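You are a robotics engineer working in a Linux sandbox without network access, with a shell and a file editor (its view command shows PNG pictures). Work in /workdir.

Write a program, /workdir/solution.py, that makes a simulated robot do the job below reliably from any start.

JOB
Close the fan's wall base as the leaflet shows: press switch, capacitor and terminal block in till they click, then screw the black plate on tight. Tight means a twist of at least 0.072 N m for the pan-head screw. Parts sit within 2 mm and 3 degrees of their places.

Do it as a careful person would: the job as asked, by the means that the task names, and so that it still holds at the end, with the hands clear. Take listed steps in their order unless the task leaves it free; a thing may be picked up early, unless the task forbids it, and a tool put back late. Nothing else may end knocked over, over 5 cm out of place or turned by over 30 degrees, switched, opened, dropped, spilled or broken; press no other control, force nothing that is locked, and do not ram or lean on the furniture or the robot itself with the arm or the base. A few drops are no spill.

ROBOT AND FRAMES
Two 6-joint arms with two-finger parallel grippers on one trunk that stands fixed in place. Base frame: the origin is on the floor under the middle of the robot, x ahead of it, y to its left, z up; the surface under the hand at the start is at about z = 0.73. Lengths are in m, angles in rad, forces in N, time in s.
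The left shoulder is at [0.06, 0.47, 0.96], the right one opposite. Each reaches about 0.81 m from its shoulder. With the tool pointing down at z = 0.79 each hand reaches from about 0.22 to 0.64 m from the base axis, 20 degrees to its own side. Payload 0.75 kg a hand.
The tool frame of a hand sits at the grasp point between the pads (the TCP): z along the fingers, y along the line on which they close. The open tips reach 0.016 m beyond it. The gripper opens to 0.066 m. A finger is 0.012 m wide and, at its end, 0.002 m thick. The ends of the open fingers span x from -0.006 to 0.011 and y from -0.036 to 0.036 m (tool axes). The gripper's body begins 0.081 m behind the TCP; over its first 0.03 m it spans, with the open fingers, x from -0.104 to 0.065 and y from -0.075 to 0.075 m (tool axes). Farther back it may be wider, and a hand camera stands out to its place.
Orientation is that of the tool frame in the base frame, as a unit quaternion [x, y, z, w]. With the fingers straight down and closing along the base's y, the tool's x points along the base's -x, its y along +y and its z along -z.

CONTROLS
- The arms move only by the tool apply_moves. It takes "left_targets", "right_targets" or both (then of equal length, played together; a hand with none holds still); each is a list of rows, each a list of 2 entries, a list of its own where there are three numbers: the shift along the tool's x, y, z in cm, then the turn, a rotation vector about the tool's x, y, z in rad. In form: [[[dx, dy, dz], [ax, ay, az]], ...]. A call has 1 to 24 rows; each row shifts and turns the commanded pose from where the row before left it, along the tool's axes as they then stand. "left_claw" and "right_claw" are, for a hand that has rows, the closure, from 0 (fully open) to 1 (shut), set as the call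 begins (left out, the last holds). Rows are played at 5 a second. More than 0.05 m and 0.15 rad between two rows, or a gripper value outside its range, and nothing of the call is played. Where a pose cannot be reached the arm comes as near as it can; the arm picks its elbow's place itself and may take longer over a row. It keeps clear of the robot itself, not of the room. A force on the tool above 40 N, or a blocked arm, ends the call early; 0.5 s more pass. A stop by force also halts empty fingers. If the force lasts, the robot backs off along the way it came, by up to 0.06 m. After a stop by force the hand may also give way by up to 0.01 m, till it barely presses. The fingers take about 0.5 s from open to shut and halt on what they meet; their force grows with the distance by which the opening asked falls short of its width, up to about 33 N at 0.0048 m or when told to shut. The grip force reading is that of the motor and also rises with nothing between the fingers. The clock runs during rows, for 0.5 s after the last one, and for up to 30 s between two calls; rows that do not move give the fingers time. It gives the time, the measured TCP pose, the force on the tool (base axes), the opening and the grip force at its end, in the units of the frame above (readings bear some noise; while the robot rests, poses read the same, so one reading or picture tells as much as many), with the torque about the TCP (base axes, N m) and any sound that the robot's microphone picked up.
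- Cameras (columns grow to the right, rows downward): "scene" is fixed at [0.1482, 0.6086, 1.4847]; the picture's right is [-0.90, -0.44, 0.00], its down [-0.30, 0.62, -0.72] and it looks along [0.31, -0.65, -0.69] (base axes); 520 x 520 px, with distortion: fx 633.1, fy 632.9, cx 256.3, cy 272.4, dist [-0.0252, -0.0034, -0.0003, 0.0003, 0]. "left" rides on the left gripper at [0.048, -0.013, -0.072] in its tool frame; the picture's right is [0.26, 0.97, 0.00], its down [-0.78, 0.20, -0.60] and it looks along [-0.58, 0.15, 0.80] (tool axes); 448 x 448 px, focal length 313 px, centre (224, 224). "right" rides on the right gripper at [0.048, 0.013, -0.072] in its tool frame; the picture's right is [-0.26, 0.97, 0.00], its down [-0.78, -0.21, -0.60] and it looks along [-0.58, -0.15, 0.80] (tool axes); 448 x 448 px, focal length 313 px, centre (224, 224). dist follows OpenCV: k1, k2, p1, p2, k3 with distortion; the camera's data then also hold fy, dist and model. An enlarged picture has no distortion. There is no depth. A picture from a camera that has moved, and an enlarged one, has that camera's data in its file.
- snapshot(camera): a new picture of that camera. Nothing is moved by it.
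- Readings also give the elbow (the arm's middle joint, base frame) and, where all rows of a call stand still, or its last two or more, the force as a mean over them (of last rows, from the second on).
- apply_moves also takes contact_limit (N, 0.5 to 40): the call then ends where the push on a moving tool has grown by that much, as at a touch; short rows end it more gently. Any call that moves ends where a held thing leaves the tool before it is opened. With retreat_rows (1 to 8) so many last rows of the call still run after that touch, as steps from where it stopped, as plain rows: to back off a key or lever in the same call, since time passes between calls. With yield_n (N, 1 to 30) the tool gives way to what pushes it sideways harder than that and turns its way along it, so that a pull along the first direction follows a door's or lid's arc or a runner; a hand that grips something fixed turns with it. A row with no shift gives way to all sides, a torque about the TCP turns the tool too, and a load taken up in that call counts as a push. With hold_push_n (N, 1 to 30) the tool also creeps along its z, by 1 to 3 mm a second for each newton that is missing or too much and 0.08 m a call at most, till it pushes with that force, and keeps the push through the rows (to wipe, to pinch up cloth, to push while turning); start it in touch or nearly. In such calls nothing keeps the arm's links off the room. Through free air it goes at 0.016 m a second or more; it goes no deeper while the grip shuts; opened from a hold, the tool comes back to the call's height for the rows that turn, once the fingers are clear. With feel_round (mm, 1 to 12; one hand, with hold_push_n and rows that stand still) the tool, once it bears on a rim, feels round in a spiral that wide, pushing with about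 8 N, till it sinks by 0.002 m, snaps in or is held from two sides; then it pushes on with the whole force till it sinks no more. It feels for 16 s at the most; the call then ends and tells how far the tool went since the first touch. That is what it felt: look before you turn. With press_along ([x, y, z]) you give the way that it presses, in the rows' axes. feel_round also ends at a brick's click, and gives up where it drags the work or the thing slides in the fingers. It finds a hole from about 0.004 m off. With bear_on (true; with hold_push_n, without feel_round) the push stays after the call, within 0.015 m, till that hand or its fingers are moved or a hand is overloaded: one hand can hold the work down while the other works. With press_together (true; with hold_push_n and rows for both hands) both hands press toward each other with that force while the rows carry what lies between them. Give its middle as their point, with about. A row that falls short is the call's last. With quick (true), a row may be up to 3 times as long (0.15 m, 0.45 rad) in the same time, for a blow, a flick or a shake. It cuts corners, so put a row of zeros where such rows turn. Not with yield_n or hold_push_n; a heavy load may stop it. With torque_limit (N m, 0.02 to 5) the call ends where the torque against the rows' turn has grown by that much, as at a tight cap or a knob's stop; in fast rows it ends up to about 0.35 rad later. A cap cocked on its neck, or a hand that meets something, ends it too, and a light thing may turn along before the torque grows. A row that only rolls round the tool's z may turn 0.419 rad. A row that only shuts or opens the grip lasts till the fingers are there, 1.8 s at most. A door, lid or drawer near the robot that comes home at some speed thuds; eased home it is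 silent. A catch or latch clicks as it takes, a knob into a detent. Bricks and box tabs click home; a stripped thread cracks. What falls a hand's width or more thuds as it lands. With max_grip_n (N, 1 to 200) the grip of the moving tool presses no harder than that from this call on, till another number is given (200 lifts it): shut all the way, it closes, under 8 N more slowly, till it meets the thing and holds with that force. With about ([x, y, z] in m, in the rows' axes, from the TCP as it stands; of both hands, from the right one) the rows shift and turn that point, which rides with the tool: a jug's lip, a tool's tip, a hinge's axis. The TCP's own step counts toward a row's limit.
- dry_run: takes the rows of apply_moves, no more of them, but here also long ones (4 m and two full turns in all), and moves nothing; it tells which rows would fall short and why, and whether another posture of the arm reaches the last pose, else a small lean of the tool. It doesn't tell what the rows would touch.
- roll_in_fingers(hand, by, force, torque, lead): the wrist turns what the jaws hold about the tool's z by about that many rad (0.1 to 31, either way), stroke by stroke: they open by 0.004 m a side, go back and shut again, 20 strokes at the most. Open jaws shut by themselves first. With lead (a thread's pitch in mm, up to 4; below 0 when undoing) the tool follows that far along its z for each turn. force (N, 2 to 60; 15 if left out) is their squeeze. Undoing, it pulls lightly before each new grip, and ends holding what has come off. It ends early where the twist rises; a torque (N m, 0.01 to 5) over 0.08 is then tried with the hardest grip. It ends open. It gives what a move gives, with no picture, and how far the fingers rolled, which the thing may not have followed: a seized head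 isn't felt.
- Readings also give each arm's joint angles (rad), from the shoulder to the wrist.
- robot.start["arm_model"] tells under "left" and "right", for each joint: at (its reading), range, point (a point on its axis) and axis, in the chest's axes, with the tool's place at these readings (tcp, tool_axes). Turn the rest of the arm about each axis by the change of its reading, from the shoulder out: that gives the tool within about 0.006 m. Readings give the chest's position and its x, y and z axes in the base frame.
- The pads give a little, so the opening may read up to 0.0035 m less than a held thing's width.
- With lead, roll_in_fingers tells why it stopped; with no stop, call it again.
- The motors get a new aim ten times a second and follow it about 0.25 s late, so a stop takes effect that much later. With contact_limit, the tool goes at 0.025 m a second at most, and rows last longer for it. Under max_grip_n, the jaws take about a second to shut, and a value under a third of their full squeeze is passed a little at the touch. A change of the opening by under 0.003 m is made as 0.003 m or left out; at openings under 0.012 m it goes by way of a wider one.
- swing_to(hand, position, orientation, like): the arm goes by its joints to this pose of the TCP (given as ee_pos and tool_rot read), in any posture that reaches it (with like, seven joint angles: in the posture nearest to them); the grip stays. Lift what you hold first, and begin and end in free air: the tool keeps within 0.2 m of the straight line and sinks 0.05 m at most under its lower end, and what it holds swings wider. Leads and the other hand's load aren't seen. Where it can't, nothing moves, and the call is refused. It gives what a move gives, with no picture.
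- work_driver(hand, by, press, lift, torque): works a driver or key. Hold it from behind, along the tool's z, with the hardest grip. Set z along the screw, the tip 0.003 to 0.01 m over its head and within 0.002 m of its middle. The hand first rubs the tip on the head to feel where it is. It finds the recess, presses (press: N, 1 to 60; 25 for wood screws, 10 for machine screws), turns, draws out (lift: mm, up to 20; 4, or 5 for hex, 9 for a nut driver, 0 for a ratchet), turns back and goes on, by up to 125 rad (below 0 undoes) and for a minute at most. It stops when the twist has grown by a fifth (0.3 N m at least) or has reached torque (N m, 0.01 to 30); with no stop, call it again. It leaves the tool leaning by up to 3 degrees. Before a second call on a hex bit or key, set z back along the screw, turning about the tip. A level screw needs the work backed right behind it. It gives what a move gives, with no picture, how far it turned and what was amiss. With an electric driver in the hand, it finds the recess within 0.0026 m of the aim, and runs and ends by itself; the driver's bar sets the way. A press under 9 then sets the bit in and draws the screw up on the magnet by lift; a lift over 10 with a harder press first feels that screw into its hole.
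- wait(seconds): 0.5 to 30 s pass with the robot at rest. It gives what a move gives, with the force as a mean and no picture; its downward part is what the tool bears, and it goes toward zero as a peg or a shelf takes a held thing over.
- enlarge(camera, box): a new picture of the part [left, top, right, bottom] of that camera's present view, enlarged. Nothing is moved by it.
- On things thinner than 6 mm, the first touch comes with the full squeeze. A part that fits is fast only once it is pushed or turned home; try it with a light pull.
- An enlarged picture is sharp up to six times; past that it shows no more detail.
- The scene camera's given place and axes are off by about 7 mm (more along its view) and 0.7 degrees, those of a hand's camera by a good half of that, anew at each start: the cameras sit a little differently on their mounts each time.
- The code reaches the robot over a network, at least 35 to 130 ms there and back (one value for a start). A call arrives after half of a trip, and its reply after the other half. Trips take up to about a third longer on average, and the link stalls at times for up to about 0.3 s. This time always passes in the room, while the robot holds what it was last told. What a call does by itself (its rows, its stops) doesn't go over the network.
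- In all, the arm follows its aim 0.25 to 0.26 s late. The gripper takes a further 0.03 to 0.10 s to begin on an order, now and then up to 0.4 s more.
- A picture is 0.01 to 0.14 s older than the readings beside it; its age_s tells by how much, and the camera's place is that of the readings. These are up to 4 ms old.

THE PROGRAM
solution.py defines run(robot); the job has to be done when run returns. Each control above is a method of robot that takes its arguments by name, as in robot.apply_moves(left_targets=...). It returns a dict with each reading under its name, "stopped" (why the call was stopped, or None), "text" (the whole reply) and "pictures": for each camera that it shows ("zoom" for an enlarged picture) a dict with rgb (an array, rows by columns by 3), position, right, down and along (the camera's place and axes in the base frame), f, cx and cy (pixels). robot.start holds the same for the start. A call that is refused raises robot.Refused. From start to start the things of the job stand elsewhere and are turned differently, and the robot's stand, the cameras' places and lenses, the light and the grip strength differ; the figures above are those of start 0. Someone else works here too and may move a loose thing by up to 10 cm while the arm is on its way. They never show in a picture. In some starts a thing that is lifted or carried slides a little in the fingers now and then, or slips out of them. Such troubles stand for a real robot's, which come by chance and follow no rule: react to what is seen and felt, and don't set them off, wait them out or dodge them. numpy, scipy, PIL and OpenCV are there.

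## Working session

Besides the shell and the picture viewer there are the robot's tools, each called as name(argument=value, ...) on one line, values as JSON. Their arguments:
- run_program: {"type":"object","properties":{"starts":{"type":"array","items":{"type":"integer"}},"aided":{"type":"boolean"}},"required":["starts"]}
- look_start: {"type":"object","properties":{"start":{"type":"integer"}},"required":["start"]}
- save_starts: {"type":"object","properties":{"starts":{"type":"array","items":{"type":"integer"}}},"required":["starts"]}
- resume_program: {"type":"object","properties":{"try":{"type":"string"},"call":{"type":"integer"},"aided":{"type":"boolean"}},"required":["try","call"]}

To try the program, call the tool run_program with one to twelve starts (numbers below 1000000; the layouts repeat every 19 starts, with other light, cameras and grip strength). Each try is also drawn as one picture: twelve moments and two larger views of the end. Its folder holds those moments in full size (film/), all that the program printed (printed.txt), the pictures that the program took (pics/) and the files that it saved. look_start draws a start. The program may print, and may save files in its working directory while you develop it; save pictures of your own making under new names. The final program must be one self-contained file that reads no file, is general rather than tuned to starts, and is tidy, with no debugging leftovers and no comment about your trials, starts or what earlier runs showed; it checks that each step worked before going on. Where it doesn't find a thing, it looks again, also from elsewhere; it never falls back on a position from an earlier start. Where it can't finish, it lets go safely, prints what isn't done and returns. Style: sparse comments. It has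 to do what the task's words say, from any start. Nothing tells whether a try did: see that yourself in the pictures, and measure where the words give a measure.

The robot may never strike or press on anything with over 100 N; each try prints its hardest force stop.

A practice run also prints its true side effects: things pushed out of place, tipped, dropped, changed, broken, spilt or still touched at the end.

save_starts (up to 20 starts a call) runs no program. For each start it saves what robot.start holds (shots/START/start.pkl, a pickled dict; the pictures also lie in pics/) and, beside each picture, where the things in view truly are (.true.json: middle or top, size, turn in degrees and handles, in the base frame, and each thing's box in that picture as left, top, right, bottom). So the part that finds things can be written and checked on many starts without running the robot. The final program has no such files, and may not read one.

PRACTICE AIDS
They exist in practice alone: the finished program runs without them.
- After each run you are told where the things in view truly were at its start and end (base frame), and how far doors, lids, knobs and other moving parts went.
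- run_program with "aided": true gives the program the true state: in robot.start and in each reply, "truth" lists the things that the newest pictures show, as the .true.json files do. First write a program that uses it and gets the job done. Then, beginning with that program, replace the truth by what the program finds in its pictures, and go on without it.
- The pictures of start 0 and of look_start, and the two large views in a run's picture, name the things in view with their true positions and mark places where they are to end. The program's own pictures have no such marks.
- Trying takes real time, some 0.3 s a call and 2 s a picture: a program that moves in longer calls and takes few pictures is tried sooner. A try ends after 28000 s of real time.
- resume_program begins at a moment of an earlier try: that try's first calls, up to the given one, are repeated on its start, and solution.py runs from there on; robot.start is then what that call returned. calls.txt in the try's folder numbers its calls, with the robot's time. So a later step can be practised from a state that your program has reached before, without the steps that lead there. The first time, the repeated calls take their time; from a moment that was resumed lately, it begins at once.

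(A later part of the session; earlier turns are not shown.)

```bash
cd /workdir && cat lib/i_screws.py lib/j_job.py
```

```text
# The screws: dropped into their holes by the left hand, then turned between the fingertips

TIGHT = 0.072
LEAD = 0.8 * MM / (2 * np.pi)
HEAD_TOP, HEAD_HEIGHT, SCREW_TIP = 8 * MM, 4.2 * MM, -8.2 * MM
STANDING = 4.8 * MM
HOLE_EDGES = [("any", arc(0 * Z, 3, 24))]
RING_EDGES = [("any", np.vstack([arc(8 * Z, 3.6, 32), arc(8 * Z, 2.85, 28)]))]
ROUND_HEAD = 15 * MM
WRIST = 2.85


def screw_at(boss, height):
    """The pose of an upright screw whose head is some way above the plate."""
    return frame(np.array([*boss, PLATE_TOP]) * MM + Z * (height + HEAD_HEIGHT - HEAD_TOP))


def recess(view, pose):
    """The look of a head's recess, as a unit vector."""
    points, uv = overhead(view, carry(pose, Z * HEAD_TOP), 2.6 * MM, 0.1 * MM)
    patch = sample(np.log(view.rgb.mean(2) + 20), uv)
    patch = (blur(patch, 1) - blur(patch, 5))[norm(points - points.mean((0, 1))) < 2.4 * MM]
    return unit(patch - patch.mean())


class Screws:
    def __init__(self, bench, hand):
        self.bench, self.rig, self.hand = bench, bench.rig, hand
        self.twists = {}

    def side_views(self, hole):
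        """Two views of the held screw from the right hand, each placed by the hole that it shows."""
        rig, tool, views, sights = self.rig, self.rig.left.pose(), [], []
        across = tool[:3, 1] * np.sign(tool[:3, 1] @ (rig.right.shoulder - hole))
        ahead = unit(tool[:3, 2] * (1, 1, 0))
        for side in (across + 0.5 * Z, across + 1.2 * ahead + Z, ahead + Z, across + 0.6 * ahead + 0.4 * Z):
            view = rig.look(rig.right, hole, 0.17, side=side, avoid=sights).zoom(hole + Z * 0.008, 0.022)
            sights.append(unit(hole - view.pose[:3, 3]))
            view.hidden |= view.mask([carry(tool @ self.hand.hold, solid) for solid in SCREW.solids])
            score, guess = match([view], lambda *_: HOLE_EDGES, [frame(hole)], 5 * MM, (5 * MM, 5 * MM, 0), 0.25 * MM)[0]
            seen, _, share = fit(lambda *_: HOLE_EDGES, [view], guess, spread_of(MM, 0.01), np.array([0.6, 0.4, 0.3, 0.2]) * MM, floor=0.01)
            log("hole", (seen[:3, 3] - hole) * 1000, sights[-1], "score %.2f share %.2f" % (score, share))  # dbg
            keep_view(view, "hole", carry(seen, HOLE_EDGES[0][1][:, :3]), pose=seen)  # dbg
            if share > 0.6:
                view.pose, view.hidden = moved(view.pose, hole - seen[:3, 3]), 0 * view.hidden
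                views.append(view)
            if len(views) == 2:
                return views
        raise Trouble("a hole in the plate cannot be seen")

    def view_again(self, earlier, hole):
        view = Shot(self.rig, self.rig.right).zoom(hole + Z * 0.008, 0.022)
        view.pose = earlier.pose
        return view

    def insert(self, boss):
        rig, hand, arm = self.rig, self.hand, self.rig.left
        goal = hand.fetch(SCREW, lambda: [rig.housing @ screw_at(boss, 7 * MM) @ spin for spin in SCREW.spins])
        hole = carry(rig.housing, np.array([*boss, PLATE_TOP]) * MM)
        hand.bring(goal, 13 * MM)
        spread = spread_of(2 * MM, 0.12)
        for _ in range(5):
            views = self.side_views(hole)
            seen, share = SCREW.search_in_fingers(views, arm.pose() @ hand.hold, arm.pose(), spread)
            keep_view(views[0], "side", carry(seen, SCREW.corners), pose=seen), keep_view(views[1], "side", carry(seen, SCREW.corners), pose=seen)  # dbg
            log("side", (carry(seen, Z * SCREW_TIP) - hole) * 1000, "believed", (carry(arm.pose() @ hand.hold, Z * SCREW_TIP) - hole) * 1000, seen[:3, 2], "share %.2f" % share)  # dbg
            if share < 0.45:
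                raise Trouble("the screw cannot be seen in the fingers")
            offset = carry(arm.pose() @ hand.hold, Z * 5 * MM) - carry(seen, Z * 5 * MM)
            hand.hold = inv(arm.pose()) @ moved(seen, offset)
            tip = carry(hand.hold, Z * SCREW_TIP)
            if angle(seen[:3, 2], Z) < 9 * DEG:
                rig.lower(arm, hole + offset + Z * 1.5 * MM, tip, 0.4 * MM)
                for depth in (1.5, 4.5):
                    rig.creep(arm, hole + offset - Z * depth * MM - carry(arm.pose(), tip), tip)
                view = self.view_again(views[-1], hole)
                seen, _, share = SCREW.refine([view], moved(arm.pose() @ hand.hold, -offset), spread_of(0.7 * MM, 0.15), sunk=hole[2] + MM)
                miss = carry(seen, Z * SCREW_TIP) - hole
                keep_view(view, "in", carry(seen, SCREW.corners), pose=seen)  # dbg
                log("in", miss * 1000, (carry(arm.pose(), tip) - offset - hole) * 1000, seen[:3, 2], "share %.2f" % share)  # dbg
                if share > 0.4 and miss[2] < -1.5 * MM and norm(miss[:2]) < 2 * MM:
                    return self.leave(boss, views[-1], hole)
                rig.rise(arm, 0.012, 4 * MM)
            upright = frame(goal[:3, 3], rot(np.cross(seen[:3, 2], Z)) @ seen[:3, :3])
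            rig.glide(arm, moved(upright, offset + Z * 13 * MM) @ inv(hand.hold), pace=5 * MM, rest=1)
        raise Trouble("the screw does not go into its hole")

    def leave(self, boss, earlier, hole):
        """Let go of the screw, and see that it stands in its hole."""
        self.hand.let_go()
        view, expected = self.view_again(earlier, hole), self.rig.housing @ screw_at(boss, STANDING)
        seen, _, share = SCREW.refine([view], expected, spread_of(1.5 * MM, 0.1), 3 * MM, hole[2] + MM)
        keep_view(view, "left", carry(seen, SCREW.corners), pose=seen)  # dbg
        log("stands", (seen - expected)[:3, 3] * 1000, seen[:3, 2], "share %.2f" % share)  # dbg
        self.rig.park(self.rig.right)
        if share < 0.4 or norm((seen - expected)[:3, 3]) > 4 * MM:
            self.bench.lost = hole
            raise Trouble("the screw does not stand in its hole")
        self.bench.fitted.append(Thing(SCREW, screw_at(boss, STANDING)))
        self.bench.chart()

    def find_head(self, arm, pose, window=3 * MM):
        """A screw's pose by the ring on its head, and the look of its recess; None if it is not seen."""
        view = Shot(self.rig, arm).zoom(carry(pose, Z * HEAD_TOP), 0.012)

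        def edges(view, T):
            return RING_EDGES + [("any", *silhouette(view, T, SCREW.solids[:1], 8))]

        guess = match([view], edges, [pose], 0.012, (window, window, 0), 0.2 * MM)[0][1]
        sight = unit(carry(guess, Z * HEAD_TOP) - view.pose[:3, 3])
        reaches = np.array([0.5, 0.4, 0.3, 0.25, 0.2, 0.15]) * MM
        fits = [fit(lambda *_: RING_EDGES, [view], moved(guess, sight * d * MM), spread_of(3 * MM, 0.02), reaches) for d in (0, -4, 4)]
        seen, _, share = max(fits, key=lambda result: result[2])
        keep_view(view, "head", carry(seen, RING_EDGES[0][1][:, :3]), pose=seen)  # dbg
        log("head", (seen - pose)[:3, 3] * 1000, "share %.2f" % share)  # dbg
        return (frame(carry(seen, Z * HEAD_TOP) - Z * HEAD_TOP), recess(view, seen)) if share > 0.62 else None

    def roll(self, arm, to, gap, push=0.0):
        """Set the fingers, then roll the wrist alone to an angle that grows clockwise, bearing down meanwhile."""
        idle = arm.aim(arm.q, np.zeros(6))
        bearing = arm.bearing(arm.q, -Z * push, Z * TIP[2])
        commands = [idle] * (2 if gap else 3) + [bearing] + [np.r_[command[:5], arm.sign * to] for command in (bearing, idle)]
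        reply = self.rig.play({arm: commands}, gap=gap)
        arm.lead = np.zeros(6)
        return reply

    def feel(self, arm, by, steps):
        """Roll the wrist slowly on; gives the mean torque against it."""
        torques = []
        for _ in range(steps):
            commands = [arm.command + np.eye(6)[5] * arm.sign * by / steps * k / 3 for k in (1, 2, 3)]
            torques.append(self.rig.play({arm: commands})[arm.side + "_ft_torque"][2])
        return np.mean(torques[1:])

    def straddle(self, boss):
        """Put the nearer hand round a head.

        Gives the arm, the screw's pose, the plate's level as felt, and the middle and length of the wrist's sweep
        within which lowered fingers keep off the rim.
        """
        rig = self.rig
        pose, outward = rig.housing @ screw_at(boss, STANDING / 2), np.array(boss) - (0, 60.5 if boss[1] > 0 else -84.5)
        tool = frame(carry(pose, Z * 0.002), leaning(yaw_of(rig.housing) + np.arctan2(outward[1], outward[0]), 0))
        arm = min(rig.arms, key=lambda arm: norm(arm.shoulder - tool[:3, 3]))
        inward = arm.sign * (arm.solve(tool) - arm.errors[:6])[5]
        first, last = max(inward - 1.4, -WRIST), min(inward + 1.4, WRIST)
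        tool = tool @ turn(Z * ((first + last) / 2 - inward))
        rig.park(rig.other(arm))
        rig.travel(arm, moved(tool, Z * 0.055), gap=ROUND_HEAD)
        rig.glide(arm, moved(tool, Z * (TIP[2] + 0.013)), pace=8 * MM, rest=1)
        for to in ((first + last) / 2, first, last):
            self.roll(arm, to, ROUND_HEAD)
            found = self.find_head(arm, pose, 6 * MM)
            if found:
                break
        else:
            raise Trouble("a screw's head cannot be seen")
        self.roll(arm, (first + last) / 2, ROUND_HEAD)
        pose, tips = found[0], Z * TIP[2]
        level = np.r_[pose[:2, 3], TABLE + PLATE_TOP * MM]
        rig.lower(arm, level + Z * 4 * MM, tips)
        rig.lean_on(arm, -Z * 5, tips, arm.joints(moved(arm.pose(), level - carry(arm.pose(), tips))))
        floor = carry(arm.pose(), tips)[2]
        log("floor", arm.side, (floor - level[2]) / MM, "head over it", (pose[2, 3] + HEAD_TOP - HEAD_HEIGHT - floor) / MM, first, last)  # dbg
        rig.lean_on(arm, Z * 0.5, tips)
        rig.settle(arm, np.r_[pose[:2, 3], floor + 3.5 * MM], tips, height=1)
        return arm, pose, floor, (first + last) / 2, last - first

    def tighten(self, boss):
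        """Run a screw down stroke by stroke, then turn on till it has held against the hardest grip several times."""
        rig = self.rig
        arm, pose, floor, middle, sweep = self.straddle(boss)
        idle = self.feel(arm, 0.4, 8)
        before, stalls, unseen, twists, lowest = None, 0, 0, [], np.inf
        height = pose[2, 3] + HEAD_TOP - HEAD_HEIGHT - floor
        for _ in range(70):
            strokes = [(0, 2 * WRIST, 1.9), (middle, 0.75 * np.pi, 0.65 if sweep > 2.3 else 9), (middle, 1.14, 0.5)]
            centre, length = next(((c, a) for c, a, least in strokes if height > least * MM and not stalls), (middle, np.pi / 4))
            last = length == np.pi / 4
            self.roll(arm, centre - length / 2, ROUND_HEAD)
            found = self.find_head(arm, pose)
            unseen = 0 if found else unseen + 1
            if unseen > 3:
                raise Trouble("a screw's head cannot be seen")
            pose, look = found or (pose, None)
            height = pose[2, 3] + HEAD_TOP - HEAD_HEIGHT - floor
            likeness = 0 if before is None or look is None else before @ look
            stalls += likeness > 0.35 and (last or height < 1.2 * MM)
            log("stroke %.2f height %.2f like %.2f stalls %d" % (length, height / MM, likeness, stalls), twists, screw_truth(pose))  # dbg
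            if stalls >= 6 and np.max(twists, initial=0) >= TIGHT or stalls >= 11:
                break
            level = max(height + 0.3 * MM, 2.9 * MM) if length > np.pi else max(height, 0) + 0.7 * MM
            rig.settle(arm, np.r_[pose[:2, 3], floor + level], np.array([(2.5 if last else 0.7) * MM, 0, TIP[2]]), height=1.2)
            log("   at", (carry(arm.pose(), Z * TIP[2]) - np.r_[pose[:2, 3], floor]) * 1000)  # dbg
            try:
                if last and stalls:
                    self.roll(arm, centre - length / 2, 0.0)
                    twists.append(self.feel(arm, length, 5) - idle)
                else:
                    self.roll(arm, centre + length / 2, 0.0, 2.5 * (length > np.pi and height > 3.5 * MM))
            except Trouble as trouble:
                log("stroke:", trouble)  # dbg
                look = None
            log("   grip %.1f" % (arm.gap / MM), (carry(arm.pose(), Z * TIP[2]) - np.r_[pose[:2, 3], floor]) * 1000)  # dbg
            before, lowest = look if 6.8 * MM < arm.gap < 9 * MM else None, min(lowest, height)
            height -= length * LEAD
        rig.rise(arm)
        if stalls < 6 or height > MM:
            raise Trouble("a screw does not go home")
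        self.twists[boss] = max(twists, default=0.0)
# The job

WORKPLACE = np.array([0.40, 0.04])
NEAREST = 0.205


class Job:
    def __init__(self, robot):
        self.robot, self.bench = robot, Bench(robot)
        self.rig, self.hand, self.plate = self.bench.rig, Hand(self.bench), Plate(self.bench)
        self.screws = Screws(self.bench, self.hand)

    def get_ready(self):
        """Calibrate both hands' cameras and both arms on the housing."""
        rig, bench = self.rig, self.bench
        for arm in rig.arms:
            rig.swing(arm, arm.joints(parking(arm)))
        bench.chart()
        for arm in (rig.right, rig.left):
            picture, s = self.robot.start["pictures"][arm.side], arm.sign
            for side in (Z, (-0.5, 0, 1), (0, -0.5 * s, 1)):
                if arm.lens_found or rig.find_lens(arm, picture):
                    break
                rig.look(arm, carry(rig.housing, Z * 0.05), 0.25, side=side)
                picture = self.robot.snapshot(camera=arm.side)["pictures"][arm.side]
            looks = ((0.36, Z, None), (0.27, Z, s * 1.57), (0.24, (-0.5, 0, 1), 0), (0.24, (0, -0.5 * s, 1), -s * 1.57),
                     (0.22, (-0.5, -0.5 * s, 1), 3.14), (0.2, Z, None))
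            if sum(bench.view_housing(arm, distance, side=side, roll=roll) for distance, side, roll in looks) < 4:
                raise Trouble(f"the {arm.side} camera does not find the housing")
            rig.park(arm)
        bench.home = rig.board

    def drag(self, grips, gap, stops):
        """Slide the board by one of these grips on the housing, so that the housing passes through the stops."""
        rig, arm = self.rig, self.rig.right
        places = [rig.housing] + stops
        joints = np.array([arm.solve(place @ grips) for place in places])
        slack = np.min([arm.slack(moved(place @ grips, Z * rise)) for place in places for rise in (0, 0.05)], 0)
        ease = np.minimum(slack, 0.2) + 0.2 * grips[:, 2, 2] ** 2
        room = np.minimum(rig.world.room(places[0] @ grips, gap), rig.world.rooms(places[-1] @ grips, gap)[1])
        ease[(slack < 0.02) | (room < MM) | ~(abs(np.diff(joints, axis=0)).max((0, 2)) < 1.5)] = -1
        if ease.max() < 0:
            raise Trouble("the housing cannot be gripped")
        grip = grips[ease.argmax()]
        log("drag", ease.max(), np.arccos(-grip[2, 2]) / DEG)  # dbg
        rig.travel(arm, moved(places[0] @ grip, Z * 0.05), gap=gap)
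        rig.glide(arm, places[0] @ grip, pace=8 * MM)
        rig.jaws(arm, 0.0)
        hold = inv(places[0]) @ arm.pose()
        log("gap", arm.gap)  # dbg
        try:
            for place in stops:
                goal = moved(place @ hold, -Z * MM)
                rig.glide(arm, goal, pace=10 * MM, free=False)
                log("  short", twist(inv(place) @ arm.pose() @ inv(hold)) * 1000)  # dbg
                beyond = moved(goal, 0.8 * (goal - arm.pose())[:3, 3] * (1, 1, 0))
                if arm.slack(beyond) > 0:
                    rig.play({arm: np.linspace(arm.command, arm.aim(arm.joints(beyond), np.sign(arm.joints(beyond) - arm.q)), 4)[1:]})
                log("  then", twist(inv(place) @ arm.pose() @ inv(hold)) * 1000)  # dbg
            rig.lean_on(arm, 0 * Z)
        finally:
            place = arm.pose() @ inv(hold)
            rig.places += np.r_[place[:2, 3], yaw_of(place)] - rig.places[HOUSING]
            rig.unsettle(5 * MM, 0.08, MM)
            if self.bench.plate is not None:
                self.bench.plate = rig.housing @ inv(places[0]) @ self.bench.plate
            self.bench.chart()
        rig.jaws(arm, gap)
        rig.rise(arm)
        self.bench.find_housing(arm, 2)

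    def bring_near(self):
        """Slide the board to where both arms reach the housing from above."""
        rig = self.rig
        self.plate.locate()
        for _ in range(3):
            x, y = rig.housing[:2, 3]
            least = NEAREST + x - carry(self.bench.plate, LID[0])[:, 0].min()
            goal = flat_frame(max(WORKPLACE[0], least), WORKPLACE[1])
            off = twist(inv(goal) @ rig.housing)
            log("off workplace", off * 1000)  # dbg
            if norm(off[:2]) < 0.022 and abs(off[5]) < 8 * DEG:
                rig.park(rig.right)
                return self.bench.find_housing(rig.left, 2)
            stops = [flat_frame(max(WORKPLACE[0] - 0.025, least), y), flat_frame(goal[0, 3], y)] * int(abs(off[1]) > 0.04)
            self.drag(grips_across((-54.8, -15, 34), 9.5 * DEG), 0.022, stops + [goal])
        raise Trouble("the board does not slide to its place")

    def put_back(self):
        """Slide the board back to where it was, a little short so as not to touch what stands behind it."""
        rig, home = self.rig, moved(self.bench.home, -X * 0.012)
        rig.park(rig.left)
        self.bench.find_housing(rig.right)
        for _ in range(4):
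            ends = np.outer((-0.3, 0.3), Y)
            log("off home", (carry(rig.housing, ends) - carry(home, ends)) * 1000)  # dbg
            if norm(carry(rig.housing, ends) - carry(home, ends)).max() < 0.022:
                return
            stops = [flat_frame(min(rig.housing[0, 3], home[0, 3]), home[1, 3], yaw_of(home)), home]
            self.drag(np.vstack([grips_across((0, 10, 65), across) for across in (0, np.pi / 2)]), WIDEST, stops)
        raise Trouble("the board does not slide back")

    def set_in(self, kind):
        """Put a part into its seat."""
        rig, hand, arm = self.rig, self.hand, self.rig.left
        goal = hand.fetch(kind, lambda: [moved(rig.housing @ kind.seat @ spin, Z * 3 * MM) for spin in kind.spins])
        seat, rise = inv(rig.housing) @ goal, 13 * MM - kind.corners[:, 2].min() - kind.half[2]
        for _ in range(3):
            rig.travel(arm, moved(rig.housing @ seat, Z * 0.05) @ inv(hand.hold), rest=2)
            self.bench.glance(arm)
            goal = rig.housing @ seat
            hand.bring(goal, rise)
            rig.glide(arm, moved(goal, Z * (rise - 3 * MM)) @ inv(hand.hold))
            foot = carry(hand.hold, -Z * kind.half[2])
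            for height in np.arange(rise - 4 * MM, 3 * MM, -5 * MM):
                rig.settle(arm, carry(goal, Z * (height - kind.half[2])), foot, 0.8 * MM, 3)
                log("down", carry(inv(rig.housing), carry(arm.pose(), foot)) * 1000)  # dbg
            start = arm.q
            rig.lean_on(arm, np.outer((4, 8, 12), -Z), foot, start)
            for sideways in (2.5, 4, None):
                log("lean", carry(inv(rig.housing), carry(arm.pose(), foot)) * 1000)  # dbg
                if carry(arm.pose(), foot)[2] < TABLE + (SEAT_FLOOR + 4) * MM:
                    rig.lean_on(arm, -Z * 0.5, foot)
                    return hand.let_go()
                if sideways:
                    rig.wiggle(arm, 11, foot, start, sideways)
            rig.rise(arm, 0.03, 5 * MM)
        raise Trouble(f"the {kind.name} does not go into its seat")

    def press_home(self, kind):
        """Press on a part with the shut fingers, harder and harder, till it clicks."""
        rig, arm = self.rig, self.rig.left
        top = carry(rig.housing @ kind.seat, Z * kind.corners[:, 2].max())
        tools = np.array([frame(top, leaning(toward, lean, roll)) @ frame(-TIP) for toward in np.arange(0, 360, 15) * DEG
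                          for lean in np.arange(0, 36, 5) * DEG for roll in (0, np.pi)])
        slack = np.minimum(arm.slack(tools), arm.slack(moved(tools, Z * 0.03)))
        tool = tools[np.argmax(np.minimum(slack, 0.3) - 0.5 * np.arccos(-tools[:, 2, 2]))]
        rig.travel(arm, moved(tool, Z * 0.03), gap=0.0)
        rig.glide(arm, moved(tool, Z * 0.012), pace=8 * MM)
        rig.lower(arm, top + Z * 6 * MM)
        start = arm.joints(moved(arm.pose(), -Z * 5 * MM))
        for force in range(4, 52, 4):
            reply = rig.lean_on(arm, -Z * force, start=start, rows=2)
            height = (carry(arm.pose(), TIP) - top)[2]
            log("press", force, (carry(arm.pose(), TIP) - top) * 1000, reply["left_contact_force"])  # dbg
            if rig.clicked or force > 12 and abs(height) > 6 * MM:
                break
        rig.lean_on(arm, -Z * 0.5)
        rig.rise(arm)

    def fit_part(self, kind):
        self.rig.clicked = False
        thing = self.set_in(kind)
        try:
            if not self.rig.clicked:
                self.press_home(kind)
        finally:
            if self.rig.clicked:
                self.bench.fitted.append(Thing(kind, kind.seat))
            else:
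                self.bench.loose.insert(0, thing)
            self.bench.chart()
        if not self.rig.clicked:
            raise Trouble(f"the {kind.name} does not click home")

    def regroup(self):
        """After a mishap: free both hands and bring them clear."""
        rig = self.rig
        for handler in (self.plate, self.hand):
            arm = handler.arm
            try:
                handler.get_free()
            except Trouble:
                handler.forget()
            if arm.pose()[2, 3] < TABLE + 0.12:
                rig.jaws(arm, arm.gap + OPENING)
                rig.rise(arm)
            rig.reset(arm)
            self.bench.chart()
            rig.park(arm)

    def steps(self):
        """The steps of the job: a name, what to do, and the hand that looks at the housing before another attempt."""
        rig, bench = self.rig, self.bench
        yield "calibrating", self.get_ready, None
        yield "bringing the board near", self.bring_near, rig.right
        yield "finding the parts", lambda: bench.survey(lambda: not any(map(bench.missing, (*PARTS, SCREW)))), rig.left
        for kind in PARTS:
            yield f"pressing in the {kind.name}", lambda: bench.has_fitted(kind) or self.fit_part(kind), rig.left
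        yield "laying the plate on", lambda: (rig.park(rig.left), self.plate.lay_on(), rig.park(rig.right)), None
        for i, boss in enumerate(BOSSES[::-1]):
            yield f"putting in screw {i + 1}", lambda: self.screws.insert(boss), rig.left
        for i, boss in enumerate(BOSSES[::-1]):
            yield f"tightening screw {i + 1}", lambda: self.screws.tighten(boss), rig.left if boss[1] > 0 else rig.right
        yield "putting the board back", self.put_back, None

    def attempt(self, name, step, looker):
        """Do a step, starting it anew after a mishap. Tells whether it worked."""
        for again in range(5):
            try:
                if again:
                    self.regroup()
                    if looker:
                        self.bench.find_housing(looker)
                step()
                return True
            except (Trouble, self.robot.Refused) as trouble:
                print(f"{name}: {trouble}")
                log("TROUBLE", name, ":", trouble, "call", SPY[0].n)  # dbg
        return False


def run(robot):
    job = Job(robot)
    steps = job.steps()
    for name, step, looker in steps:
        if not job.attempt(name, step, looker):
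            print("Not done:", ", ".join([name] + [later for later, _, _ in steps]))
            break
    job.attempt("clearing the hands", job.regroup, None)
```

```bash
cd /workdir && cat lib/g_bench.py lib/h_hand.py
```

```text
# What lies where

class Bench:
    """Knows the things on the table, and looks for them."""

    def __init__(self, robot):
        self.robot, self.rig = robot, Rig(robot)
        self.home = None
        self.loose, self.fitted = [], []
        self.plate, self.closed = None, False
        self.lost = None

    def chart(self, without=None):
        """Redraw the map of heights from what is known."""
        rig, world = self.rig, World()
        home = rig.board if self.home is None else self.home
        places = [carry(inv(home), thing.place) / MM for thing in self.loose]
        foot = max([120] + [min(x + 25, 150) for x, y, _ in places if y < 250])
        for z in range(20, 290, 20):
            world.add(carry(home, box((foot + 0.33 * (z - 20), 400), (-300, 240), (z,))))
        for ys in ((255, 520), (-560, -270)):
            world.add(carry(home, box((max(foot, 140), 400), ys, (60,))))
        for corners in FIXTURES:
            world.add(carry(rig.board, corners))
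        for corners in INSIDE + (LID if self.closed else []):
            world.add(carry(rig.housing, corners))
        world.add(carry(rig.housing, pear(1.5, RIM)[:, :3]), wall=4)
        for corners in self.solids(without) + ([] if self.plate is None else [carry(self.plate, solid) for solid in LID]):
            world.add(corners)
        rig.world = world.finish()

    def solids(self, without=None):
        return ([carry(self.rig.housing, corners) for thing in self.fitted for corners in thing.solids()]
                + [corners for thing in self.loose if thing is not without for corners in thing.solids()])

    def housing_edges(self, view, T):
        if self.closed:
            return CLOSED_EDGES
        return [("light", open_housing_edges(len(self.fitted)))]

    def view_housing(self, arm, distance, **wishes):
        middle = carry(self.rig.housing, Z * 0.05)
        shot = self.rig.look(arm, middle, distance, **wishes)
        shot.whole()
        shot.zoom(middle, 0.12)
        seen = self.rig.register(shot, self.housing_edges)
        if seen and arm.white.min() == 1:
            view = shot.views[-1]
            uv = view.project(carry(self.rig.housing, box((-32, -26, 26, 32), range(-30, 70, 5), (21,))))
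            colour = np.median(sample(view.rgb, uv[view.shows(uv)]), axis=0)
            arm.white = colour / colour.mean()
            log("white", arm.white, colour)  # dbg
        self.chart()
        return seen

    def find_housing(self, arm, looks=1):
        """Measure the housing's place anew, from farther off each time that it is not where it was."""
        sides = Z, (-0.5, -0.5 * arm.sign, 1), (-0.4, 0.3 * arm.sign, 1)
        misses = 0
        self.rig.unsettle(3 * MM, 0.015, MM)
        for side in sides * 3:
            if self.view_housing(arm, 0.24 + 0.02 * misses, side=side):
                looks -= 1
                if looks <= 0:
                    return
            else:
                misses, looks = misses + 1, 2
                self.rig.unsettle(0.012 * misses, 0.05 * misses, MM)
        raise Trouble("the housing is nowhere to be seen")

    def glance(self, arm):
        """Correct the housing's place from where a hand stands, past what it holds."""
        shot = Shot(self.rig, arm)
        view = shot.whole()
        view.hidden |= view.mask([carry(shot.tool, arm.held)], 6)
        self.rig.unsettle(MM, 0.005, 0.5 * MM)
        self.rig.register(shot, self.housing_edges)
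        keep(self.rig, shot, "glance")  # dbg

    def has_fitted(self, kind):
        return any(thing.kind is kind for thing in self.fitted)

    def missing(self, kind):
        return (4 if kind is SCREW else 1) - sum(thing.kind is kind for thing in self.loose + self.fitted)

    def notice(self, shot, kind, anywhere):
        """Add the things of a kind that a shot newly shows; unless they may be anywhere, off the housing only."""
        rig, view = self.rig, shot.views[0]
        tone, size, floor = kind.blob
        known = [*(carry(rig.board, corners) for corners in DRIVER), *self.solids()] + [carry(rig.housing, SHELL)] * (not anywhere)
        scale = view.f / (view.pose[2, 3] - TABLE)
        covered = view.mask(known, 2 * MM * scale)
        for tone in sorted({tone, kind.tones[0] if anywhere and kind is not SCREW else tone}):
            for uv in blobs(view, tone, size * scale, floor, covered)[:3 + 2 * self.missing(kind) + 4 * anywhere]:
                ray = np.vstack([view.on_level(uv, TABLE + z * MM + 0.5 * kind.reach) for z in range(62 if anywhere else 19, -1, -1)])
                place = ray[np.argmax(ray[:, 2] - 0.5 * kind.reach < rig.world.level(ray) + MM)]
                ground = rig.world.level(place)
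                on_table = place[0] > 0.19 and place[1] < self.home[1, 3] + 0.57
                if not (self.missing(kind) and (on_table or ground > TABLE + MM) and ground < TABLE + (0.065 if anywhere else 0.035)):
                    continue
                zoom = shot.zoom(place, 1.8 * kind.size)
                pose, share, score = kind.search([zoom], place, (0.6 * kind.reach, 0.6 * kind.reach, 0))
                log("notice", kind.name, place * 1000, "share %.2f score %.2f body %.2f" % (share, score, kind.body_in(zoom, pose)), near_truth(pose))  # dbg
                new = all(norm(thing.place - pose[:3, 3]) > 6 * MM for thing in self.loose)
                if new and share > 0.5 and score > kind.plain and kind.body_in(zoom, pose) > 1:
                    self.loose.append(Thing(kind, pose))
                    self.chart()

    def survey(self, done):
        """Look over the table from place after place, first where a thing was lost, till enough is found."""
        rig = self.rig
        spots = [carry(rig.board, (0, y, 0.015)) for y in (0.19, 0.33)]
        spots += [np.array([x, self.home[1, 3] + y, 0.745]) for x in (self.home[0, 3] + 0.09, 0.28) for y in (0.2, 0.34)]
        spots += [carry(rig.board, (x, y, 0.015)) for y in (0.26, 0.1, 0.4, -0.06) for x in (0.11, -0.11)]
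        if self.lost is not None:
            near = np.r_[self.lost[:2], min(rig.world.level(self.lost), TABLE + 0.06) + 0.01]
            spots += [carry(rig.housing, (0, y, 0.04)) for y in (0.06, -0.06)]
            spots = [near] + sorted(spots, key=lambda spot: norm(spot - near))
        for side, spot in itertools.product((Z, (-0.4, 0.4, 1), (0.2, -0.5, 1)), spots):
            if done():
                return
            shot = rig.look(rig.left, spot, 0.25, side=side)
            shot.whole()
            rig.register(shot, board_edges, BOARD)
            self.chart()
            for kind in (*PARTS, SCREW):
                if self.missing(kind):
                    self.notice(shot, kind, self.lost is not None and self.closed == (kind is SCREW))
            keep(rig, shot, "survey")  # dbg

    def locate(self, thing):
        """Measure a thing's pose from several sides. Tells whether it is still there."""
        rig, kind, views, sights = self.rig, thing.kind, [], []
        self.chart(thing)
        for side in (Z, (-0.7, 0.4, 1), (-0.4, -0.7, 1), (0.6, 0.3, 0.8), (-1, 0, 0.7)):
            shot = rig.look(rig.left, thing.place, 0.16, side=side, avoid=sights)
            views.append(shot.zoom(thing.place, 1.3 * kind.size + 0.01))
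            keep(rig, shot, "close", kind=kind.name, pose=thing.pose)  # dbg
            sights.append(unit(thing.place - views[-1].pose[:3, 3]))
            if len(views) >= 3:
                pose, share, score = kind.search(views, thing.place, (0.01, 0.01, 0.012))
                sure = kind.right_way_up(views, pose)[1]
                log("locate", kind.name, pose[:3, 3] * 1000, pose[:3, 2], "share %.2f score %.2f sure %.2f" % (share, score, sure), near_truth(pose))  # dbg
                if share < 0.4:
                    break
                if share > 0.55 and sure > 0.1 or len(views) == 5:
                    thing.pose = self.grounded(kind, pose)
                    return True
        self.loose.remove(thing)
        self.lost = thing.place
        self.chart()
        return False

    def grounded(self, kind, pose):
        """A measured pose, made to rest on what lies under it."""
        tilt = np.cross(kind.at_rest(pose), pose[2, :3])
        if norm(tilt) < 5 * DEG:
            pose = pose @ turn(tilt)
        corners = carry(pose, kind.corners)
        gaps = corners[:, 2] - self.rig.world.level(corners)
        gaps = gaps[abs(gaps) < 4 * MM]
        log("grounded", norm(tilt) / DEG, gaps.min() / MM if len(gaps) else None)  # dbg
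        return moved(pose, -Z * gaps.min()) if len(gaps) else pose

    def find(self, kind):
        """A loose thing of a kind, freshly measured."""
        for _ in range(5):
            self.survey(lambda: any(thing.kind is kind for thing in self.loose))
            thing = next((thing for thing in self.loose if thing.kind is kind), None)
            if thing is None:
                break
            if self.locate(thing):
                return thing
        raise Trouble(f"the {kind.name} is nowhere to be seen")
# Picking up and putting down

OPENING = 9 * MM


class Hand:
    """Handles the small things with the left arm."""

    def __init__(self, bench):
        self.bench, self.rig, self.arm = bench, bench.rig, bench.rig.left
        self.thing = self.hold = None
        self.misses = []

    def ease(self, kind, pose, among=True):
        """How easy each grip is on a thing at a pose: 1 at best, below 0 where it cannot be had."""
        tools, ease = pose @ kind.grips, np.full(len(kind.grips), -1.0)
        k = np.nonzero(among & (tools[:, 2, 2] < -0.55))[0]
        slack = np.minimum(self.arm.slack(tools[k]), self.arm.slack(moved(tools[k], Z * 0.045))) - 0.03
        for width in np.unique(kind.widths[k[slack > 0]]):
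            chosen = (slack > 0) & (kind.widths[k] == width)
            T = tools[k[chosen]]
            ends, rest = self.rig.world.rooms(T, width + OPENING)
            wider = self.rig.world.above(carry(T, finger_points(width + OPENING + 5 * MM)[0]), False).min(1)
            margins = slack[chosen] / 0.15, (ends + kind.give) / (2.5 * MM - 0.7 * kind.give), (rest - 3 * MM) / (8 * MM)
            least = np.minimum(np.min(margins, 0), 1)
            ease[k[chosen]] = least * np.where(least > 0, (1 - 0.3 * (wider < -kind.give)) * (0.85 - 0.15 * T[:, 2, 2]), 1)
        for miss in self.misses:
            alike = (norm(tools[:, :3, 3] - miss[:3, 3]) < 0.015) & ((tools[:, :3, :3] * miss[:3, :3]).sum((1, 2)) > 2.9)
            ease[alike & (ease > 0)] *= 0.3
        return ease * (1 - 0.1 * norm(carry(kind.grips, TIP[None] - BITE * Z)[:, 0]) / (6 * MM) * (kind is not SCREW))

    def clearings(self):
        """Some free, level places where a thing can be put down and taken anew."""
        world = self.rig.world
        spots = np.array([(x, y, 0) for x in np.arange(0.3, 0.62, 0.02) for y in np.arange(0.12, 0.44, 0.02)])
        rings = spots[:, None] + np.vstack([drum(r, (0,), n=20) for r in (0, 8, 17, 27)])
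        levels = world.level(rings, world.wide)
        spots[:, 2] = levels[:, 0]
        board = carry(inv(self.rig.board), spots) / MM
        safe = np.where(spots[:, 2] > TABLE + MM, board[:, 1] < 370, spots[:, 1] < self.bench.home[1, 3] + 0.5)
        spots = spots[(np.ptp(world.level(rings), axis=1) < MM) & (levels.max(1) < spots[:, 2] + MM) & (spots[:, 2] < TABLE + 0.012) & safe]
        crowd = np.maximum(0, world.level(spots[:, None] + np.vstack([drum(r, (0,)) for r in (45, 70, 110)]), world.wide) - spots[:, 2:])
        chosen = []
        for spot in spots[np.argsort(crowd.mean(1) + 0.03 * norm(spots - (0.45, 0.25, TABLE)))]:
            if len(chosen) < 3 and all(norm(spot - other) > 0.07 for other in chosen):
                chosen.append(spot)
        return chosen

    def plan(self, thing, goals, content):
        """The thing's pose, a grip on it, and where to put it on the way to a goal; None for the goal itself."""
        kind = thing.kind
        poses = [thing.pose @ spin for spin in (kind.spins if kind is SCREW and abs(thing.pose[2, 2]) > 0.9 else kind.spins[:1])]
        eases = np.array([self.ease(kind, pose) for pose in poses])
        here, spin = eases.max(0), eases.argmax(0)
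        last = np.max([self.ease(kind, goal, kind.fitting) for goal in goals], 0)
        options = [(np.minimum(here, last), None)]
        if options[0][0].max() < content:
            stages = []
            for spot, (release, rest), yaw in itertools.product(self.clearings(), kind.rests, np.arange(0, 360, 20) * DEG):
                put, lying = (moved(turn(Z * yaw) @ T, spot - Z * carry(T, kind.corners)[:, 2].min()) for T in (release, rest))
                stages += [(put @ s, lying @ s) for s in (kind.spins if kind is not SCREW else kind.spins[:1])]
            takes = [self.ease(kind, lying, last > 0) for _, lying in stages]
            onward = np.array([np.minimum(take, last).max() for take in takes])
            for (put, _), value in zip(stages, onward):
                if value > 0:
                    options.append((0.5 * np.minimum(np.minimum(here, self.ease(kind, put, here > 0)), value), put))
            if max(value.max() for value, _ in options) <= 0:
                options += [(0.2 * np.minimum(here, self.ease(kind, put, here > 0)), put) for put, _ in stages]
        values, put = max(options, key=lambda option: option[0].max())
        k = values.argmax()
        log("plan", kind.name, "direct %.2f chosen %.2f here %.2f last %.2f" % (options[0][0].max(), values[k], here.max(), last.max()),  # dbg
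            "lean %.0f" % (np.arccos(-(poses[spin[k]] @ kind.grips[k])[2, 2]) / DEG), None if put is None else twist(put))  # dbg
        if values[k] <= 0:
            raise Trouble(f"the {kind.name} cannot be gripped where it lies")
        return poses[spin[k]], k, put

    def pick(self, thing, pose, k):
        rig, arm, kind = self.rig, self.arm, thing.kind
        grip, width = kind.grips[k], kind.widths[k]
        rig.travel(arm, moved(pose @ grip, Z * 0.045), gap=width + OPENING)
        rig.glide(arm, moved(pose @ grip, Z * (kind.reach + 0.006)), pace=10 * MM, rest=1)
        shot = Shot(self.rig, arm)
        spread = spread_along(pose, np.eye(4), (2 * MM, 2 * MM, 0.8 * MM, 0.01, 0.01, 0.03))
        seen, _, share = kind.refine([shot.zoom(pose[:3, 3], 1.5 * kind.size)], pose, spread, 4 * MM)
        keep(rig, shot, "pregrasp", kind=kind.name, pose=seen)  # dbg
        log("pregrasp", (seen - pose)[:3, 3] * 1000, "share %.2f" % share)  # dbg
        if share < 0.35:
            raise Trouble(f"the {kind.name} is not where it was")
        tool = moved(pose @ grip, (seen - pose)[:3, 3] * (1, 1, 0))
        tool = moved(tool, Z * np.clip(0.3 * MM - rig.world.rooms(tool[None], width + OPENING)[0][0], 0, kind.give + MM))
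        self.misses.append(tool)
        rig.lower(arm, carry(tool, TIP))
        rig.jaws(arm, 0.0)
        log("grip %.1f of %.1f" % (arm.gap / MM, width / MM), (carry(arm.pose(), TIP) - carry(tool, TIP)) * 1000)  # dbg
        if not width - 4 * MM < arm.gap < width + 3 * MM:
            raise Trouble(f"the fingers did not close on the {kind.name}")
        self.thing, self.hold = thing, inv(arm.pose()) @ moved(pose, (seen - pose)[:3, 3])
        self.hold[1, 3] = inv(grip)[1, 3]
        self.bench.loose.remove(thing)
        self.bench.chart()
        rig.rise(arm)
        self.check_hold()
        self.misses.pop()

    def check_hold(self):
        """Measure how the thing sits in the fingers."""
        arm, kind = self.arm, self.thing.kind
        shot = Shot(self.rig, arm)
        pose = shot.tool @ self.hold
        view = shot.zoom(pose[:3, 3], 1.3 * kind.size)
        spread = spread_along(pose, shot.tool, (2 * MM, 0.4 * MM, 2 * MM, 0.03, 0.1, 0.04))
        seen, _, share = kind.refine([view], pose, spread, 4 * MM)
        if share < 0.6:
            log("hold doubtful %.2f" % share)  # dbg
            seen, share = max((seen, share), kind.search_in_fingers([view], pose, shot.tool, spread), key=lambda result: result[1])
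        keep(self.rig, shot, "hold", kind=kind.name, pose=seen)  # dbg
        log("hold", twist(inv(shot.tool) @ seen @ inv(self.hold))[3:] / DEG, ((inv(shot.tool) @ seen) - self.hold)[:3, 3] * 1000, "share %.2f gap %.1f" % (share, arm.gap / MM))  # dbg
        if share < 0.35 or arm.gap < 3 * MM:
            raise Trouble(f"the {kind.name} has slipped")
        self.hold = inv(shot.tool) @ seen
        arm.held = carry(self.hold, kind.corners)

    def bring(self, pose, rise):
        """Carry the thing to some height over a pose, and look at it there."""
        self.rig.travel(self.arm, moved(pose, Z * max(rise + 0.015, 0.045)) @ inv(self.hold))
        self.rig.glide(self.arm, moved(pose, Z * rise) @ inv(self.hold), pace=10 * MM, rest=1)
        self.check_hold()
        tool = pose @ inv(self.hold)
        ends, rest = self.rig.world.rooms(tool[None], self.arm.gap)
        log("bring slack %.2f ends %.1f rest %.1f" % (self.arm.slack(tool), ends[0] / MM, rest[0] / MM))  # dbg
        if self.arm.slack(tool) < 0 or ends[0] < -4 * MM or rest[0] < -2 * MM:
            raise Trouble(f"the {self.thing.kind.name} has shifted in the fingers")

    def let_go(self):
        rig, arm = self.rig, self.arm
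        pose = arm.pose() @ self.hold
        rig.jaws(arm, arm.gap + OPENING)
        thing, self.thing, arm.held = self.thing, None, None
        thing.pose = pose
        rig.rise(arm, pace=8 * MM)
        return thing

    def put_down(self, pose):
        self.bring(pose, 0.012)
        self.rig.glide(self.arm, moved(pose, Z * 0.008) @ inv(self.hold))
        self.rig.lower(self.arm, pose[:3, 3], self.hold[:3, 3], 1.5 * MM)
        self.bench.loose.insert(0, self.let_go())
        self.bench.chart()

    def get_free(self):
        """After a mishap: lay down what is still held, or note where it was lost."""
        rig, arm = self.rig, self.arm
        if self.thing is None:
            return
        self.bench.lost = carry(arm.pose(), TIP)
        if arm.gap > 3 * MM:
            rig.rise(arm)
            for spot, yaw in itertools.product(self.clearings(), np.array([0, 30, -30, 60, -60, 90, -90]) * DEG):
                tool = turn(Z * yaw) @ arm.pose()
                solid = carry(tool, np.vstack([carry(self.hold, self.thing.kind.corners), finger_points(arm.gap)[0], BODY]))
                tool = moved(tool, spot + Z * MM - np.r_[carry(tool, TIP)[:2], solid[:, 2].min()])
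                if min(arm.slack(tool), arm.slack(moved(tool, Z * 0.045))) > 0 and rig.world.room(tool[None], arm.gap)[0] > -5 * MM:
                    rig.travel(arm, moved(tool, Z * 0.045))
                    rig.glide(arm, tool, pace=6 * MM, free=False)
                    self.bench.loose.insert(0, self.let_go())
                    return
        self.forget()

    def forget(self):
        self.thing = self.arm.held = None

    def fetch(self, kind, goals):
        """Take up a thing of a kind in a grip that lets it be fitted at one of the goals."""
        for content in (0.5, 0.15, 0.02, 0.02, 0.02):
            thing = self.bench.find(kind)
            pose, k, put = self.plan(thing, goals(), content)
            self.pick(thing, pose, k)
            if put is None:
                return max(goals(), key=lambda goal: self.ease(kind, goal, np.arange(len(kind.grips)) == k)[k])
            self.put_down(put)
        raise Trouble(f"the {kind.name} cannot be turned upright")
```

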